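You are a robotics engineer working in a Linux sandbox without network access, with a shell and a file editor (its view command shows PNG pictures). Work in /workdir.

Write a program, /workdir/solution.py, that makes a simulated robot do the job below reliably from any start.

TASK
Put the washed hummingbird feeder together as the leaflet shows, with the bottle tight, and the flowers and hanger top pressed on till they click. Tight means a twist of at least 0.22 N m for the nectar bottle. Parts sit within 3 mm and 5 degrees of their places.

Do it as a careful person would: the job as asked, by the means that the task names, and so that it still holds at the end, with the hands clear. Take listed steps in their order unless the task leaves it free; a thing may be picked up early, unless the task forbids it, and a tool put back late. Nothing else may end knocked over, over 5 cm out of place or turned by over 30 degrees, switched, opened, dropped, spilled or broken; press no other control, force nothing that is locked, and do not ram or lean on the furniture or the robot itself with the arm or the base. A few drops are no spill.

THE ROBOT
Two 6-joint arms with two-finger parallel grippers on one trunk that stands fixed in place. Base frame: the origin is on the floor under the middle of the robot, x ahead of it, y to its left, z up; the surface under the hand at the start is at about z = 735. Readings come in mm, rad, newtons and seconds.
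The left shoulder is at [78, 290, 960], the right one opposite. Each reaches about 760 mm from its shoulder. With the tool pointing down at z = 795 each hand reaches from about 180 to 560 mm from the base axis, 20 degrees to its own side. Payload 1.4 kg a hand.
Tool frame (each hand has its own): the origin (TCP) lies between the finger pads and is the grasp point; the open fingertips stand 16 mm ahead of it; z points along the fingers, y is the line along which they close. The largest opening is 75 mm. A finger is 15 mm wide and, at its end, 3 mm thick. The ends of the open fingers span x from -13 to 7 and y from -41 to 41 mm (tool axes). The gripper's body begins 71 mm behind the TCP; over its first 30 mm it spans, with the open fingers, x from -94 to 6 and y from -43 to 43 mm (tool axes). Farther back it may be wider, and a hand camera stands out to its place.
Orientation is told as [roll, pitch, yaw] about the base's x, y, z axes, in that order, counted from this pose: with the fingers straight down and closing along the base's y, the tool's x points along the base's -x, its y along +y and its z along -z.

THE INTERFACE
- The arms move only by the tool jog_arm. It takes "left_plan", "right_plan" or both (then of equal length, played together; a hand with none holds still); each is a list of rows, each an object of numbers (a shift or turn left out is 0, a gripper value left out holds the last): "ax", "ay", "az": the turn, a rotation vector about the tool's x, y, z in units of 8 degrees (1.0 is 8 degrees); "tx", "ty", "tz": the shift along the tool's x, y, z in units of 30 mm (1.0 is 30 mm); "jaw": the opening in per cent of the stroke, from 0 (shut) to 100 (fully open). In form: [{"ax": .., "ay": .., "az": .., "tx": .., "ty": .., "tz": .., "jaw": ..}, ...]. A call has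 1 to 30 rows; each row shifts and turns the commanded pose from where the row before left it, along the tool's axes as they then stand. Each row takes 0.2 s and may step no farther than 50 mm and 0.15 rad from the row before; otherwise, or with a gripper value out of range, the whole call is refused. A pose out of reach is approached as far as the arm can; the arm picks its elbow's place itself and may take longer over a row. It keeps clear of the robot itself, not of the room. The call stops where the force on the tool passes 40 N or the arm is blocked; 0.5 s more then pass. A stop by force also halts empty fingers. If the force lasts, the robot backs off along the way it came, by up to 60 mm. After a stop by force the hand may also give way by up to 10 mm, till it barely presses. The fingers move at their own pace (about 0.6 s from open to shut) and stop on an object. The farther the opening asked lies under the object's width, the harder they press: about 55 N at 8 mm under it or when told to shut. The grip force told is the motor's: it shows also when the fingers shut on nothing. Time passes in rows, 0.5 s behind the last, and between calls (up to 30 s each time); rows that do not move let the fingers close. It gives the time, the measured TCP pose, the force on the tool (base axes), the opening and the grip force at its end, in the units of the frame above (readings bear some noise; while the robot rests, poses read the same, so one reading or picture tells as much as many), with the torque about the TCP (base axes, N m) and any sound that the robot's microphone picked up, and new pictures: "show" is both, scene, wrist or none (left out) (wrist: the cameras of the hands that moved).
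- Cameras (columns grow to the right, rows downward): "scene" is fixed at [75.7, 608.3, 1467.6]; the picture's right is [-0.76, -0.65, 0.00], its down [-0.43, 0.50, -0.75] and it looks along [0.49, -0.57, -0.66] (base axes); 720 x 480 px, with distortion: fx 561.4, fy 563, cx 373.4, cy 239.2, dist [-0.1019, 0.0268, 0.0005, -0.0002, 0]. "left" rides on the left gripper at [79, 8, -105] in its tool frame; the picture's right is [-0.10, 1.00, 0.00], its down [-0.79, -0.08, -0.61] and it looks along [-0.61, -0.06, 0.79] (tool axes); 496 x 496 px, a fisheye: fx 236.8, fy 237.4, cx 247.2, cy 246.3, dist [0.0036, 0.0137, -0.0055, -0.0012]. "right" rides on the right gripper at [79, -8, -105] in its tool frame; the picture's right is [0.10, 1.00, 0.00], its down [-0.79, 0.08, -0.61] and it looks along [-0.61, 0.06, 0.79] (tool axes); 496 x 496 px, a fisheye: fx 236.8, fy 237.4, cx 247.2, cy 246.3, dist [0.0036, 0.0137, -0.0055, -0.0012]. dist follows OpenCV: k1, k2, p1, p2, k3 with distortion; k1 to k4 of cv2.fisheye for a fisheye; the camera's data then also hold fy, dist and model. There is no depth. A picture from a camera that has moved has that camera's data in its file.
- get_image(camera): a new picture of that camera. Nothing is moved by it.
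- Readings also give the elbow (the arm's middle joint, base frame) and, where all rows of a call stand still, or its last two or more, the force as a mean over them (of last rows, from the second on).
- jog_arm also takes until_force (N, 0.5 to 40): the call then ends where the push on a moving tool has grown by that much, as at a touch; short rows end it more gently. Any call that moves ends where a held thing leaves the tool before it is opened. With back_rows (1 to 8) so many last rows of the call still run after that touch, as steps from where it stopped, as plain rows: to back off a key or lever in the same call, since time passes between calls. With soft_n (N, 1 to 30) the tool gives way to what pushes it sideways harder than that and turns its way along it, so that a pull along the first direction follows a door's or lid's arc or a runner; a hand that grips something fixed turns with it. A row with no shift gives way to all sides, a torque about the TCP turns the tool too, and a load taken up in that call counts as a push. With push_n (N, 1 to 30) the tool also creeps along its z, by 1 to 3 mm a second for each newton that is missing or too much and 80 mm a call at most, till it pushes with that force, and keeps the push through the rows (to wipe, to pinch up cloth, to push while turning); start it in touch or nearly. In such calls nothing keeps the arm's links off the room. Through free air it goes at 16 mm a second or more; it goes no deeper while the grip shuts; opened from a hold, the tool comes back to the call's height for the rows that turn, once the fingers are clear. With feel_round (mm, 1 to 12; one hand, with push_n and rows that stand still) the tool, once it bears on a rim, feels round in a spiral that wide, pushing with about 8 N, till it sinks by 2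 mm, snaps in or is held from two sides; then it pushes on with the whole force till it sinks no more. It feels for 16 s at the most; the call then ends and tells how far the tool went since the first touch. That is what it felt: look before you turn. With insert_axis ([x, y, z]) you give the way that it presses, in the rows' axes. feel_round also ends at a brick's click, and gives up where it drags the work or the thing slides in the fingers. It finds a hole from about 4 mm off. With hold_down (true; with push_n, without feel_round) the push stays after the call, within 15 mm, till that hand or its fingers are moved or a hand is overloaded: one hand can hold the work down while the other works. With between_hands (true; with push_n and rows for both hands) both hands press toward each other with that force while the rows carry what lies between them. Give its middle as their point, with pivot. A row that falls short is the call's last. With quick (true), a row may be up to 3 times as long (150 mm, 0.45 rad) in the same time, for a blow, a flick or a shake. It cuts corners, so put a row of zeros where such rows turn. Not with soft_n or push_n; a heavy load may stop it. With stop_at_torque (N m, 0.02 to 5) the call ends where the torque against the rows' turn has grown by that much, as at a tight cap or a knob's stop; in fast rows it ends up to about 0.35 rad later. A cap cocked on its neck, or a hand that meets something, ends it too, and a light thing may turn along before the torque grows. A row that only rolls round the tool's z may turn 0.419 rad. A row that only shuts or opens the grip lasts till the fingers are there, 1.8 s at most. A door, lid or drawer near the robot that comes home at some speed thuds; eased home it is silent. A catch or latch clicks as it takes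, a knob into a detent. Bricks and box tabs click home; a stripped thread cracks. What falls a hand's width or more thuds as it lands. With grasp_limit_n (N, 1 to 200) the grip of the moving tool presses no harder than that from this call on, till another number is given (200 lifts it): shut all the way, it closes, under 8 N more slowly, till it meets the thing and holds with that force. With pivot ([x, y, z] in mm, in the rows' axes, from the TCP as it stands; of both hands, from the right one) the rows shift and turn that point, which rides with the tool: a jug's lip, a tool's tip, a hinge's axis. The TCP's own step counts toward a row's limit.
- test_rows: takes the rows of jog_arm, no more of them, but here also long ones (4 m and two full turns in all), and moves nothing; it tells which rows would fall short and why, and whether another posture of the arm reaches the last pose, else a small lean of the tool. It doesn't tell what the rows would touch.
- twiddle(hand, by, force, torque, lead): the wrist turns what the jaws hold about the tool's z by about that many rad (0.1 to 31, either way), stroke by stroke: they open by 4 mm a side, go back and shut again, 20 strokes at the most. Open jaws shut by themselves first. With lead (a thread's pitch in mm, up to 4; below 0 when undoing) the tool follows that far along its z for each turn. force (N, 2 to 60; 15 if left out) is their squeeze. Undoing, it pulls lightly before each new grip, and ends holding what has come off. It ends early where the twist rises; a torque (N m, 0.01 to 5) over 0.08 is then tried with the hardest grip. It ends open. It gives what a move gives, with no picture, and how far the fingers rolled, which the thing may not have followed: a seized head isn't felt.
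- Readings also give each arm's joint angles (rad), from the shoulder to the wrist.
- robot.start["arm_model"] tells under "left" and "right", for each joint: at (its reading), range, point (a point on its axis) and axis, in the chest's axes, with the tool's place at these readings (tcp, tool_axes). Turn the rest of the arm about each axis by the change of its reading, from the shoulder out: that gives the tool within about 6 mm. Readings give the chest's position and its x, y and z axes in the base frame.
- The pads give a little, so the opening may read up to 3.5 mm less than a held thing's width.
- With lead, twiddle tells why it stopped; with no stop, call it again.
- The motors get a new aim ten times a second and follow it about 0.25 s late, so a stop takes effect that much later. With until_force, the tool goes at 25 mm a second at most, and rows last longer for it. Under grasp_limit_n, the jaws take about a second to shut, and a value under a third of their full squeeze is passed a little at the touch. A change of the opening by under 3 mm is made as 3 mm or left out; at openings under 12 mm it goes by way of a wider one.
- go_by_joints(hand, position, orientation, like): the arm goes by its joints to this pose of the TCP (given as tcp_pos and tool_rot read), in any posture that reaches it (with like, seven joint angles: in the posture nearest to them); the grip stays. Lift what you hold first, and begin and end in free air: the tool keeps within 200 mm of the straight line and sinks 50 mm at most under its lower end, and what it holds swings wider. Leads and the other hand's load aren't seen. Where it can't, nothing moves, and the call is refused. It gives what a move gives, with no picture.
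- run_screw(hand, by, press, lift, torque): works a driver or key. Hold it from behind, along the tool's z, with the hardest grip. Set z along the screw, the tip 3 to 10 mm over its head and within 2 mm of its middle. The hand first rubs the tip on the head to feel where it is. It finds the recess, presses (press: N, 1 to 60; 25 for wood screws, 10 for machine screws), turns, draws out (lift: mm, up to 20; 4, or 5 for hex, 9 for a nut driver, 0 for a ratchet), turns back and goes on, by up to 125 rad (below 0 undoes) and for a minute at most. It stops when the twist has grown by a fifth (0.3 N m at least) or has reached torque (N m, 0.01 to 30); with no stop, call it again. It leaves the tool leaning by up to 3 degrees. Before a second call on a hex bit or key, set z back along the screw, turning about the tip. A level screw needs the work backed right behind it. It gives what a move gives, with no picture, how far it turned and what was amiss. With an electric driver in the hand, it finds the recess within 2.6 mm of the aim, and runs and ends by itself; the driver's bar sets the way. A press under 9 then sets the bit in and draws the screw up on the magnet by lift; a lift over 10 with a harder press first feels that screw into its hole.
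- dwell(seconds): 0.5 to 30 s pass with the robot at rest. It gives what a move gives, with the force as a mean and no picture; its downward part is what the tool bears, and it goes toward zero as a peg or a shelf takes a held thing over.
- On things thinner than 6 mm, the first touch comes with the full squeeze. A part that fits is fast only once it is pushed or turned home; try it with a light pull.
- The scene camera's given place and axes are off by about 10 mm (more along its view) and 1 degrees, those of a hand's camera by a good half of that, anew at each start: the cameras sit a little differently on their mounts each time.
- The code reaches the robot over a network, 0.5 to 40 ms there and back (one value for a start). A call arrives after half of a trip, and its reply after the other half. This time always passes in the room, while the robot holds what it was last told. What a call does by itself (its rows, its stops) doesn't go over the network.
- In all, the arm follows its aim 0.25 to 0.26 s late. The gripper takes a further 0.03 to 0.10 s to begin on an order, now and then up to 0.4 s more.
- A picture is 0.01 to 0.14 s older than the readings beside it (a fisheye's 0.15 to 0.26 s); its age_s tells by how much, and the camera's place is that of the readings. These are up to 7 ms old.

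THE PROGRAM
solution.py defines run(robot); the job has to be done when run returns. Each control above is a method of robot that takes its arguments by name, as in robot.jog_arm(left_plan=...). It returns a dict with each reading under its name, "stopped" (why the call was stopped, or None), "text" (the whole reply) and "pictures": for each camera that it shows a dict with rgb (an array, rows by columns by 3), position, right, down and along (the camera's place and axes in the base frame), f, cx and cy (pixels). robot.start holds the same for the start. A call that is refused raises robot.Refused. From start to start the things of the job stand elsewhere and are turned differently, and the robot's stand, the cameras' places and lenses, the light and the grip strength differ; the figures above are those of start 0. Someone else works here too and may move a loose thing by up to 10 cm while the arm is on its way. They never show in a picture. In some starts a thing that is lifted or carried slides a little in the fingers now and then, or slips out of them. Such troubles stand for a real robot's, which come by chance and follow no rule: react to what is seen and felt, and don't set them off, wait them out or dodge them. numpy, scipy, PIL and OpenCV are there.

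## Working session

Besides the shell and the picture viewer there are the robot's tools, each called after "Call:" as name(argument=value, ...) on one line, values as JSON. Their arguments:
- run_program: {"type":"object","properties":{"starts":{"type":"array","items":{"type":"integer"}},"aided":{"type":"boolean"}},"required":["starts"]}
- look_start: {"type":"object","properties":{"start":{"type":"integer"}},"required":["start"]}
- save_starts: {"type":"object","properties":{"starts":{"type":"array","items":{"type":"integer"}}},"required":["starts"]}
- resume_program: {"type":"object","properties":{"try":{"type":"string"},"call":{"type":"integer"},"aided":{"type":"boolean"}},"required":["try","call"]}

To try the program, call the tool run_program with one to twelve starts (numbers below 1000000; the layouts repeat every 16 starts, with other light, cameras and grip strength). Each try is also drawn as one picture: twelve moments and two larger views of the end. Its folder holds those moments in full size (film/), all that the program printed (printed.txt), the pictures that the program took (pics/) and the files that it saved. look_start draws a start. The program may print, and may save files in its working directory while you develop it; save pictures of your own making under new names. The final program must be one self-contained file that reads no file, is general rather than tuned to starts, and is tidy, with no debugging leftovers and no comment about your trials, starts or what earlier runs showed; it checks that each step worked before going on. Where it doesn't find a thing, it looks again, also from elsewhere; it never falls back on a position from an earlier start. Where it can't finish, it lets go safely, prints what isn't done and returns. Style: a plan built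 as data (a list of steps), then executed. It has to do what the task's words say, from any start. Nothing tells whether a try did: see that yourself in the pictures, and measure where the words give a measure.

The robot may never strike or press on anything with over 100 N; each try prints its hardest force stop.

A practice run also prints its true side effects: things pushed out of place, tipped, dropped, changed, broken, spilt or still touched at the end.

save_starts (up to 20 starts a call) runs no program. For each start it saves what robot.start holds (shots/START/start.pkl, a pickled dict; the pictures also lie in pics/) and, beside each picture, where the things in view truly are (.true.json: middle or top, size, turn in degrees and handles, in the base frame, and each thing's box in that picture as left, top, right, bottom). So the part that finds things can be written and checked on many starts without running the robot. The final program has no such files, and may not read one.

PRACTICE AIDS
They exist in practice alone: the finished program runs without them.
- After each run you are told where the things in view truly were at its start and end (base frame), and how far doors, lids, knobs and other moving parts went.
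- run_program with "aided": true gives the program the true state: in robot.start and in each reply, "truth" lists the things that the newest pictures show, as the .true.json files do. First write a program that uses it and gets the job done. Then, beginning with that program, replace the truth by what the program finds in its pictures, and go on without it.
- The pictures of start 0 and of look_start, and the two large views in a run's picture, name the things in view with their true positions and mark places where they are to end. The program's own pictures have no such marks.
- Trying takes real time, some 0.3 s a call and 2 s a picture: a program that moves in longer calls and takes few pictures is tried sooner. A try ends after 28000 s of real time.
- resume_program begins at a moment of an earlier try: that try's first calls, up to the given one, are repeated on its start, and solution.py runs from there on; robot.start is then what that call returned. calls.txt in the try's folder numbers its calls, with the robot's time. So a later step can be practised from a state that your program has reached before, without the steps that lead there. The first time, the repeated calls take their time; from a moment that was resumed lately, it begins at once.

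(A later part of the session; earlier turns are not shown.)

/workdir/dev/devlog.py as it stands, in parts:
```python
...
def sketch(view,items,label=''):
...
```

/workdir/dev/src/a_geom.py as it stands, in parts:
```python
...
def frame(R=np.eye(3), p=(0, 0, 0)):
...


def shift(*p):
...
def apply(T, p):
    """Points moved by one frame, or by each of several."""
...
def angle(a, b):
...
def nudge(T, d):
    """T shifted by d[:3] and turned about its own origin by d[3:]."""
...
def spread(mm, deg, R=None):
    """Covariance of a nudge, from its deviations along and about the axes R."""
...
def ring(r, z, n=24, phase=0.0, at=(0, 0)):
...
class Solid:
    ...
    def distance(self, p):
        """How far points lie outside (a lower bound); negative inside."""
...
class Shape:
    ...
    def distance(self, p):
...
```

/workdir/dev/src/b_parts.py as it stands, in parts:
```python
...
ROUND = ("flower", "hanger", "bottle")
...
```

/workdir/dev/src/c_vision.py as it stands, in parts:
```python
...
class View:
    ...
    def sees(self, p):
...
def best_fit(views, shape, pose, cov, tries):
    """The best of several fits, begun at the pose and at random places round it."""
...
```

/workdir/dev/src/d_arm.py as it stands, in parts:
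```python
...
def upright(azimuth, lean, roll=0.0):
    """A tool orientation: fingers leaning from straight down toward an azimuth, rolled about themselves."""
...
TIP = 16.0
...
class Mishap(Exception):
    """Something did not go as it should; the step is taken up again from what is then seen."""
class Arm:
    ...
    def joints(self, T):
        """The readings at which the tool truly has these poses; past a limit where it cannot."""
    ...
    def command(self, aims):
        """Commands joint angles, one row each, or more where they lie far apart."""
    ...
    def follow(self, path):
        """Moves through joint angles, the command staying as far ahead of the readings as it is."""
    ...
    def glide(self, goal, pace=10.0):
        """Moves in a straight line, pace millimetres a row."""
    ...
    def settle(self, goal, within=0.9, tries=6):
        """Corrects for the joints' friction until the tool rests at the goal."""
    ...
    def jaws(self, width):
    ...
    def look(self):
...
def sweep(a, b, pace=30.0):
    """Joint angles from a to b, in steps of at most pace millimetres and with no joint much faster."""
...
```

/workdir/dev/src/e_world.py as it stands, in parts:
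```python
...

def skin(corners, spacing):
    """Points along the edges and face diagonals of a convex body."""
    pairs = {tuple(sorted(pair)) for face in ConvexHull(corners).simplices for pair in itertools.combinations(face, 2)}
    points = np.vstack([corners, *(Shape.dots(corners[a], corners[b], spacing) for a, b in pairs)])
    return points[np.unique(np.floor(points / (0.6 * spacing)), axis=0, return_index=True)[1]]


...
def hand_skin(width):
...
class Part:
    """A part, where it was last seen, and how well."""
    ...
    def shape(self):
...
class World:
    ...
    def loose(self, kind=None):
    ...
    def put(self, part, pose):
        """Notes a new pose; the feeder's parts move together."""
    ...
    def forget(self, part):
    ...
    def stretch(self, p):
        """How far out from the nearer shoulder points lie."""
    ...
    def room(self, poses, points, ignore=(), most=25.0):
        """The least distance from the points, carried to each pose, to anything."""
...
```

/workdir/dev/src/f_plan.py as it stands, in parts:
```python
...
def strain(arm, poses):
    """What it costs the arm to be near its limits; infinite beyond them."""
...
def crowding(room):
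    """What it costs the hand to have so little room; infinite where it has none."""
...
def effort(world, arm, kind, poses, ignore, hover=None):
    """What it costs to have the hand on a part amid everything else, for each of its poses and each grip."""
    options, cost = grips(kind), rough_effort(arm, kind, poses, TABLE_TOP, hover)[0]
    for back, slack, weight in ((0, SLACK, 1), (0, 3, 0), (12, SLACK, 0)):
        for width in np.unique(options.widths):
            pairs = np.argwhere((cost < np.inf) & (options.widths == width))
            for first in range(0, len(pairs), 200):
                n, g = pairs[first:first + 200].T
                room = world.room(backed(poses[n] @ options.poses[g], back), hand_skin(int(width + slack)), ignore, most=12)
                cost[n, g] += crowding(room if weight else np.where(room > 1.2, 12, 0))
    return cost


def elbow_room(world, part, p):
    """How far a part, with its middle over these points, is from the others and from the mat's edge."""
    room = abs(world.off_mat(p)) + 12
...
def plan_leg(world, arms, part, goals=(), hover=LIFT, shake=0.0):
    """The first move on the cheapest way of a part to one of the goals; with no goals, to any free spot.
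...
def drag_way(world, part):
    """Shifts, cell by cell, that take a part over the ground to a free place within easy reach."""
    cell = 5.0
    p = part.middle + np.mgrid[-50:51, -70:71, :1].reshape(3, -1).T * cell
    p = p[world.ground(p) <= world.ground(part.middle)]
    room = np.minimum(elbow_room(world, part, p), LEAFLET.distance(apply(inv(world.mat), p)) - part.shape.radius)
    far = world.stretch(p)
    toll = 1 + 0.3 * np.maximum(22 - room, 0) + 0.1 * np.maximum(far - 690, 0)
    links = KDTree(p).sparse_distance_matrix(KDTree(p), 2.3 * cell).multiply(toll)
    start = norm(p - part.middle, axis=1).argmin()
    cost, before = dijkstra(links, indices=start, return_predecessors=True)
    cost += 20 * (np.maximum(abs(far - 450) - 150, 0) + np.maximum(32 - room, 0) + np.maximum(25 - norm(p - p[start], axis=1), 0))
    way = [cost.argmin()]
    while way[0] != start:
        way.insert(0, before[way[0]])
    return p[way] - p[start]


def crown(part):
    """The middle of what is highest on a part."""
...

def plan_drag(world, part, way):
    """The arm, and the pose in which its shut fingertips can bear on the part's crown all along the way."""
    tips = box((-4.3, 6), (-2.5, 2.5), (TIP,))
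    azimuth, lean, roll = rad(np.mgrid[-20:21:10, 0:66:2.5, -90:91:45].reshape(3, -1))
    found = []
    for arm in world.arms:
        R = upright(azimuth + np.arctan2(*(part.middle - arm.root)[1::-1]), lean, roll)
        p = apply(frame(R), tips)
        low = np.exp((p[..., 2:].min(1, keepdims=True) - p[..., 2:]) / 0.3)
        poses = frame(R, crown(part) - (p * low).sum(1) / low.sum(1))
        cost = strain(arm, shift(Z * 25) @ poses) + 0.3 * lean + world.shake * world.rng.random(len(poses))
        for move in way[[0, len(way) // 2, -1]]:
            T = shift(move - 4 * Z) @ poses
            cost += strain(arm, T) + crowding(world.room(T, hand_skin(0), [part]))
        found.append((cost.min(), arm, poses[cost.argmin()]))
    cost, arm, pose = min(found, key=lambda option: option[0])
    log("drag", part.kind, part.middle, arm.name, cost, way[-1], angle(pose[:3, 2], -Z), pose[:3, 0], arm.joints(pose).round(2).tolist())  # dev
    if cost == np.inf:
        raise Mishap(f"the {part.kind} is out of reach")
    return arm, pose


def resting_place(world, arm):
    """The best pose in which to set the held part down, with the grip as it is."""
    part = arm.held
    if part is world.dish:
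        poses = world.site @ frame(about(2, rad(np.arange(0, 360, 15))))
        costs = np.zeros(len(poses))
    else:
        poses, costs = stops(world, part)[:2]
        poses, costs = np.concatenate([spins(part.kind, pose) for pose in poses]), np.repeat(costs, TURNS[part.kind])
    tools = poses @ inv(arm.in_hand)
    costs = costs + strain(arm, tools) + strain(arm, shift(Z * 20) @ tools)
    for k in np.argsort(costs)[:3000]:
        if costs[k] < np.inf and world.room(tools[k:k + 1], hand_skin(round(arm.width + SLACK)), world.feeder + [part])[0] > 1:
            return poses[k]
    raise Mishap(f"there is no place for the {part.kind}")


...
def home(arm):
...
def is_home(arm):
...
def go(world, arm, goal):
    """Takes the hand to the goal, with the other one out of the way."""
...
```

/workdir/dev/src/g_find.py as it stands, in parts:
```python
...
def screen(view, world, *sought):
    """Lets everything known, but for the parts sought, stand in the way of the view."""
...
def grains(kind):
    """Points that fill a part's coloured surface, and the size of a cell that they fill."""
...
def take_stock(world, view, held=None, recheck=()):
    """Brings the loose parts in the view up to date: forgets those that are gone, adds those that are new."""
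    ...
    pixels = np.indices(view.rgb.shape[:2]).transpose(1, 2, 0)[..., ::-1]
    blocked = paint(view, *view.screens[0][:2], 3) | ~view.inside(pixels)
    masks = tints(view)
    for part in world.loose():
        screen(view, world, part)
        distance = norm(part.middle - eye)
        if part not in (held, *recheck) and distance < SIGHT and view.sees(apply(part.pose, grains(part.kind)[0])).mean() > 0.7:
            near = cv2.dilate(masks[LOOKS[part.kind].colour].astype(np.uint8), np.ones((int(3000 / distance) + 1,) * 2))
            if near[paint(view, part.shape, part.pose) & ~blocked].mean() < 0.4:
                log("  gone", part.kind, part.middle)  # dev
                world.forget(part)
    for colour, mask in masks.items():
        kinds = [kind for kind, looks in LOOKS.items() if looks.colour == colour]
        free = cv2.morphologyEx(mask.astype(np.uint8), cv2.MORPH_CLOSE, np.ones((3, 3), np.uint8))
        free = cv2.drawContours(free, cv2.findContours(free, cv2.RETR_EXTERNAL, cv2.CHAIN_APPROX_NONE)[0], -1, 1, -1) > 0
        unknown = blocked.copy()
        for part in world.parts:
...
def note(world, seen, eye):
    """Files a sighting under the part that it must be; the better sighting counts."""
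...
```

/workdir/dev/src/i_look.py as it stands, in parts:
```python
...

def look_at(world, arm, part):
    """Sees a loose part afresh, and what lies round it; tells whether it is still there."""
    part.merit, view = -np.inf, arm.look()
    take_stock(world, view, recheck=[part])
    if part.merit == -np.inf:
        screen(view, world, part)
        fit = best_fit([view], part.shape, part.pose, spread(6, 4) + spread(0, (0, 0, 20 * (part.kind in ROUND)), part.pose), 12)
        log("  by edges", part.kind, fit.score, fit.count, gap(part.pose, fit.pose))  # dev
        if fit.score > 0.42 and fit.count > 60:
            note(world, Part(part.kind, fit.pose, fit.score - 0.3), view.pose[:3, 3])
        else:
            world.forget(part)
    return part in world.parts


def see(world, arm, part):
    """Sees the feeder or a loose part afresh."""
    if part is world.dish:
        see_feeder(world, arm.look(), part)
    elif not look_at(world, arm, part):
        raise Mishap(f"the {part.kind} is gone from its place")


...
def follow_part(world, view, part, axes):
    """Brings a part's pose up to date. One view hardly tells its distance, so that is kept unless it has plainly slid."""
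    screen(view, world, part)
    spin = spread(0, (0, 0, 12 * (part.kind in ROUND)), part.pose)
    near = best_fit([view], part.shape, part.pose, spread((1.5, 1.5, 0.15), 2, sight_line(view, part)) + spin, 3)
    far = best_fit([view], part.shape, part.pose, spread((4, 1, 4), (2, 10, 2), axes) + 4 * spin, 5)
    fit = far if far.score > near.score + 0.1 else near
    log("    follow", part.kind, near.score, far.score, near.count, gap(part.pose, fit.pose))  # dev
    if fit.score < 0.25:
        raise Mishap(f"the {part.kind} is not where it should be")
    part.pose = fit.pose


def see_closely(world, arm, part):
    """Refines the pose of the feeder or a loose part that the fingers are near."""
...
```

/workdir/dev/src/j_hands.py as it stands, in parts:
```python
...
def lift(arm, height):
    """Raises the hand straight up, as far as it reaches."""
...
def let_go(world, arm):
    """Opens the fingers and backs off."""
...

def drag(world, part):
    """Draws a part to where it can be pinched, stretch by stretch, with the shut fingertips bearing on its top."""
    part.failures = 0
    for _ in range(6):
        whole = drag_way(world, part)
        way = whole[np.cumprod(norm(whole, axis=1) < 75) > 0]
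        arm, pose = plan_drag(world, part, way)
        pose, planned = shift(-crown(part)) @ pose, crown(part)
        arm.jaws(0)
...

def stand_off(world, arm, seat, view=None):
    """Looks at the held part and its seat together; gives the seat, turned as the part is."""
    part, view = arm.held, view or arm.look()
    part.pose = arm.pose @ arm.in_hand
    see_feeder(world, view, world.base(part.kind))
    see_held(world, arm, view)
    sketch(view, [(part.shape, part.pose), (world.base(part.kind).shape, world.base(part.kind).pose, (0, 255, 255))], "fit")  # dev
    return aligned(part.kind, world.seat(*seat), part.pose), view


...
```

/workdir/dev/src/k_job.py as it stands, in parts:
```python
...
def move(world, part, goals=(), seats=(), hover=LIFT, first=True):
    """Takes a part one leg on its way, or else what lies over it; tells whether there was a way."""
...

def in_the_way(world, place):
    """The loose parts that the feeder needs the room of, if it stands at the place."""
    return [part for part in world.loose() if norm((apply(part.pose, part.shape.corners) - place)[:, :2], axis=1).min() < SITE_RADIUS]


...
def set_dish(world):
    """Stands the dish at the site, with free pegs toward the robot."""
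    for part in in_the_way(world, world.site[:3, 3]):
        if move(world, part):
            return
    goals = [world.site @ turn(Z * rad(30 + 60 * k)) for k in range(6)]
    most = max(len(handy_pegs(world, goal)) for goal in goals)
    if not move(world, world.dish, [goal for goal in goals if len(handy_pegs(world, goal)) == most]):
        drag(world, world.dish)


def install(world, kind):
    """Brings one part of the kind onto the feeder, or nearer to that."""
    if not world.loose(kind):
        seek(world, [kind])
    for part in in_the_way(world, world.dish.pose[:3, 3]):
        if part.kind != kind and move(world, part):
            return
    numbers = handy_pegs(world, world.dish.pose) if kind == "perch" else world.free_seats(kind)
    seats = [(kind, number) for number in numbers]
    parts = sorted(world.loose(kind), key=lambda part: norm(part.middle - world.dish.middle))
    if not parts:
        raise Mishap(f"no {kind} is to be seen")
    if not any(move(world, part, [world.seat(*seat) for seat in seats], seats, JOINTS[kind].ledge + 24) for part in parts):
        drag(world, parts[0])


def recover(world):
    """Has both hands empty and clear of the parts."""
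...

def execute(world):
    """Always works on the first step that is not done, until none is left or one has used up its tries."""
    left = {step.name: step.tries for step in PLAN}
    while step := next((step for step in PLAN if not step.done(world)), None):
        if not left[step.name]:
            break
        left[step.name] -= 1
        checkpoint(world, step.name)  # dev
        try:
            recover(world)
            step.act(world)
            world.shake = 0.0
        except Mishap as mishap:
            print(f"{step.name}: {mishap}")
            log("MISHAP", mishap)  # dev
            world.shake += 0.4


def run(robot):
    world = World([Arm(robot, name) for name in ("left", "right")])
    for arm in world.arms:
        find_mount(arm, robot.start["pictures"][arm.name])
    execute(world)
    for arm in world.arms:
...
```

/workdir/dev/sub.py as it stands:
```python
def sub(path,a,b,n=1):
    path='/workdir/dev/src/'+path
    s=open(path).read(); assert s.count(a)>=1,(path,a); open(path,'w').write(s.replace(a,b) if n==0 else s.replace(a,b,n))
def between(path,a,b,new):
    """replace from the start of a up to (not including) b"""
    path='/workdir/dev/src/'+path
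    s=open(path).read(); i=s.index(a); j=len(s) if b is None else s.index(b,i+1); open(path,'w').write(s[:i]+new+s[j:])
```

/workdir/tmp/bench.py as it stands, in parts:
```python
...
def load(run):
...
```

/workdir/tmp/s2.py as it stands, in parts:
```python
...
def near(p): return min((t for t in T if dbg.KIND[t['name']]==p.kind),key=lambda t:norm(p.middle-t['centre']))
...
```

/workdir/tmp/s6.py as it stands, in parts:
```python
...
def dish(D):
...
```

```bash
cd /workdir; export OMP_NUM_THREADS=1 OPENBLAS_NUM_THREADS=1; python - <<'E'
import sys; sys.path.insert(0,'dev')
from sub import *
sub('g_find.py','''& ~blocked].mean() < 0.4:''','''& ~blocked].mean() < (0.1 if part.kind == "bottle" else 0.4):''')
sub('e_world.py','''

def skin(corners''','''GAZE = np.array([(1 - t) * p + t * np.array([79, 0, -105]) for t in (0.33, 0.45, 0.6, 0.8) for p in ring(9, 12, 4)])  # from the hand's camera


def skin(corners''')
sub('f_plan.py','''                cost[n, g] += crowding(room if weight else np.where(room > 1.2, 12, 0))
    return cost
''','''                cost[n, g] += crowding(room if weight else np.where(room > 1.2, 12, 0))
    n, g = np.nonzero(cost < np.inf)
    if len(n):
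        cost[n, g] += 2.5 * (world.room(poses[n] @ options.poses[g], GAZE, ignore, most=1) < 0)
    return cost
''')
between('f_plan.py','def plan_drag(','def resting_place','''def plan_drag(world, part, way):
    """The arm, its pose with a corner of the shut fingertips on the part's crown, and the loose parts in its way or sight."""
    tips = box((-4.3, 6), (-2.5, 2.5), (TIP,))
    azimuth, lean, roll = rad(np.array(np.meshgrid(range(-20, 21, 10), np.arange(35, 63, 2.5), (-65, -55, -45, 45, 55, 65))).reshape(3, -1))
    others = [other for other in world.loose() if other is not part and norm(other.middle - part.middle) < 300]
    points, found = np.vstack([hand_skin(0), GAZE]), []
    for arm in world.arms:
        R = upright(azimuth + np.arctan2(*(part.middle - arm.root)[1::-1]), lean, roll)
        p = apply(frame(R), tips)
        poses = frame(R, crown(part) - p[np.arange(len(p)), p[..., 2].argmin(1)])
        along = [shift(move - 4 * Z) @ poses for move in way[[0, len(way) // 2, -1]]]
        cost = strain(arm, shift(Z * 25) @ poses) + 3 * lean + world.shake * world.rng.random(len(poses))
        cost += sum(strain(arm, T) + crowding(world.room(T, hand_skin(0), world.loose())) for T in along)
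        for k in np.argsort(cost)[:60]:
            swept = np.vstack([apply(T[k], points) for T in along])
            blocking = [other for other in others if other.shape.distance(apply(inv(other.pose), swept)).min() < 4]
            found.append((cost[k] + 8 * len(blocking), arm, poses[k], blocking))
    cost, arm, pose, blocking = min(found, key=lambda option: option[0])
    log("drag", part.kind, part.middle, arm.name, cost, way[-1], angle(pose[:3, 2], -Z), pose[:3, 0], arm.joints(pose).round(2).tolist(), [b.kind for b in blocking])  # dev
    if cost == np.inf:
        raise Mishap(f"the {part.kind} is out of reach")
    return arm, pose, blocking


''')
sub('f_plan.py','''    """Shifts, cell by cell, that take a part over the ground to a free place within easy reach."""''','''    """Shifts, cell by cell, that take a part a stretch toward a free place within easy reach."""''')
sub('f_plan.py','''    return p[way] - p[start]
''','''    way = p[way] - p[start]
    return way[np.cumprod(norm(way, axis=1) < 80) > 0]
''')
between('j_hands.py','def drag(','def stand_off','''def touch_down(arm, goal):
    """Lowers the tool over the goal until it meets something, at most down to the goal."""
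    for _ in range(10):
        miss = gap(arm.pose, goal)
        arm.glide(nudge(arm.pose, np.maximum(miss, np.r_[[-np.inf] * 2, -2.5, [-np.inf] * 3]) * 0.8))
        log("    touch", gap(goal, arm.pose), arm.force)  # dev
        if arm.force[2] > 3.2 or gap(goal, arm.pose)[2] < 1:
            break


def drag(world, arm, part, pose, way):
    """Draws a part along the way, with a corner of the shut fingertips hooked into its crown."""
    pose, planned = shift(-crown(part)) @ pose, crown(part)
    arm.jaws(0)
    go(world, arm, shift(planned + 25 * Z) @ pose)
    see(world, arm, part)
    log("  found", crown(part) - planned, gap(part.pose, part.seen)[:3])  # dev
    if norm(crown(part) - planned) > 15:
        raise Mishap(f"the {part.kind} lies otherwise than it seemed to")
    if part is not world.dish:
        part.pose = part.seen
    arm.glide(shift(crown(part) + 10 * Z) @ pose, 5)
    arm.settle(shift(crown(part) + 7 * Z) @ pose, 1.5, 3)
    see_closely(world, arm, part)
    touch_down(arm, shift(crown(part) + world.shake * world.rng.normal(size=3) * (1, 1, 0) - 9 * Z) @ pose)
    start = arm.pose
    log("  bearing", gap(shift(crown(part)) @ pose, start))  # dev
    sketch(arm.look(), [(part.shape, part.pose)], "bearing")  # dev
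    for piece in np.array_split(way, len(way) // 3 + 1):
        arm.follow(arm.joints(shift(piece + Z * gap(start, arm.pose)[2]) @ start))
        log("  dragged", gap(start, arm.pose), arm.force)  # dev
        if slipped := gap(start, arm.pose)[2] < -6:
            break
    sketch(arm.look(), [(part.shape, shift(gap(start, arm.pose)[:3]) @ part.pose)], "dragged")  # dev
    arm.command(sweep(arm.aim, arm.q, 10))
    world.put(part, shift(gap(start, arm.pose)[:3] * (1, 1, 0) * (not slipped)) @ part.pose)
    lift(arm, 30)
    see(world, arm, part)
    if norm(crown(part) - planned) < 8:
        raise Mishap(f"the {part.kind} did not come along")


''')
sub('k_job.py','''def in_the_way(''','''def fetch(world, part, first=True):
    """Drags a part that cannot be pinched where it lies, or first shifts what is in the way of that."""
    way = drag_way(world, part)
    arm, pose, blocking = plan_drag(world, part, way)
    if not blocking:
        part.failures = 0
        drag(world, arm, part, pose, way)
    elif not any(move(world, other) for other in blocking):
        if not first:
            raise Mishap(f"the {part.kind} is hemmed in")
        fetch(world, blocking[0], False)


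def in_the_way(''')
sub('k_job.py','drag(world, world.dish)','fetch(world, world.dish)')
sub('k_job.py','drag(world, parts[0])','fetch(world, parts[0])')
between('i_look.py','def look_at(','def see(','''def look_at(world, arm, part):
    """Sees a loose part afresh, and what lies round it; tells whether it is still there."""
    part.merit, view = -np.inf, arm.look()
    take_stock(world, view, recheck=[part])
    if part.merit == -np.inf:
        screen(view, world, part)
        fit = best_fit([view], part.shape, part.pose, spread(6, 4) + spread(0, (0, 0, 20 * (part.kind in ROUND)), part.pose), 12)
        log("  by edges", part.kind, fit.score, fit.count, gap(part.pose, fit.pose))  # dev
        if fit.score > 0.42 and fit.count > 60:
            note(world, Part(part.kind, fit.pose, fit.score - 0.3), view.pose[:3, 3])
        elif view.sees(apply(part.pose, grains(part.kind)[0])).mean() < 0.5:
            raise Mishap(f"the {part.kind} is hidden")
        else:
            world.forget(part)
    return part in world.parts


''')
sub('i_look.py','''    fit = far if far.score > near.score + 0.1 else near''','''    fit = far if far.score > near.score + 0.1 and far.count > max(0.6 * near.count, 40) else near''')
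sub('k_job.py','''    execute(world)
    for arm in world.arms:
        go(world, arm, home(arm))
''','''    execute(world)
    withdraw(world)
''')
sub('k_job.py','''def run(robot):''','''def withdraw(world):
    """Lets go of everything and takes both hands home."""
    for arm in world.arms * 3:
        with suppress(Mishap):
            recover(world)
        with suppress(Mishap):
            if arm.held:
                let_go(world, arm)
            if not is_home(arm):
                lift(arm, 20)
                go(world, arm, home(arm))


def run(robot):''')
E
cat > solution.py <<'E'
import sys; sys.path[:0]=['/workdir/dev/src','/workdir/dev']
import k_job, devlog, cProfile
def run(robot):
    devlog.S['stop']=lambda w,name: w.shake>1.9 or devlog.S['calls']>1500
    p=cProfile.Profile(timer=__import__('time').process_time); 
    import os
    if os.getcwd().endswith('start2'): p.enable()
    try: k_job.run(devlog.Spy(robot))
    except devlog.Stop: pass
    finally: p.disable(); p.dump_stats('prof.out')
E
python - <<'E'
import sys,time; sys.path[:0]=['/workdir/dev/src','/workdir/dev']
from k_job import *
import pickle,glob
for run in ('041_start4','041_start7','041_start13','041_start15'):
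    w=next(x for x in (pickle.load(open(f,'rb')) for f in sorted(glob.glob(f'/workdir/runs/{run}/w0*.pkl'))) if x.surveyed)
    p=max(w.loose('flower'),key=lambda p:w.stretch(p.middle)); w.parts=[q for q in w.parts if q is p or q.kind in('bottle','hanger')]+[w.dish]; w.dish.pose=w.site
    t=time.time(); way=drag_way(w,p)
    try: a,T,b=plan_drag(w,p,way)
    except Mishap as m: print(m)
    print(time.time()-t, w.stretch(p.middle), [ (q.kind,(l:=plan_leg(w,w.arms,q)) and l.cost) for q in b], (l:=plan_leg(w,w.arms,p)) and l.cost)
E
```

```text
[0] drag flower [ 754.2 -194.7  744.6] right 11.02 [ 15. -75.   0.] 47.50 [ 0.  -1.  -0.3] [0.22, 1.24, 0.95, 0.07, -0.08, -1.14] ['bottle']
0.6192586421966553 686.7698579669359 [('bottle', np.float64(3.9262811282749692))] None
[0] drag flower [ 782.6 -306.   743.1] right 3.27 [-15. -75.   0.] 52.50 [-0.1  0.9 -0.3] [0.0, 1.34, 0.85, -0.02, 0.16, 1.2] []
0.5425856113433838 704.9052027688466 [] None
[0] drag flower [ 764.1 -189.8  747.2] right 3.06 [  0. -75.   0.] 52.50 [-0.2  0.9 -0.3] [0.09, 1.27, 0.95, -0.04, 0.11, 1.22] []
0.5397093296051025 700.1197358198275 [] None
[0] drag flower [ 756.  -242.4  743.2] right 4.10 [ 15. -75.   0.] 50.00 [ 0.1 -0.9 -0.3] [0.09, 1.3, 0.9, 0.11, -0.27, -1.41] []
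0.5436086654663086 694.4053557258627 [] None
```

```bash
cd /workdir; python - <<'E'
import sys; sys.path.insert(0,'dev')
from sub import *
sub('f_plan.py','+ 3 * lean + world.shake','+ 3 * lean + 6 * abs(roll) + world.shake')
E
```

```text
(no output)
```

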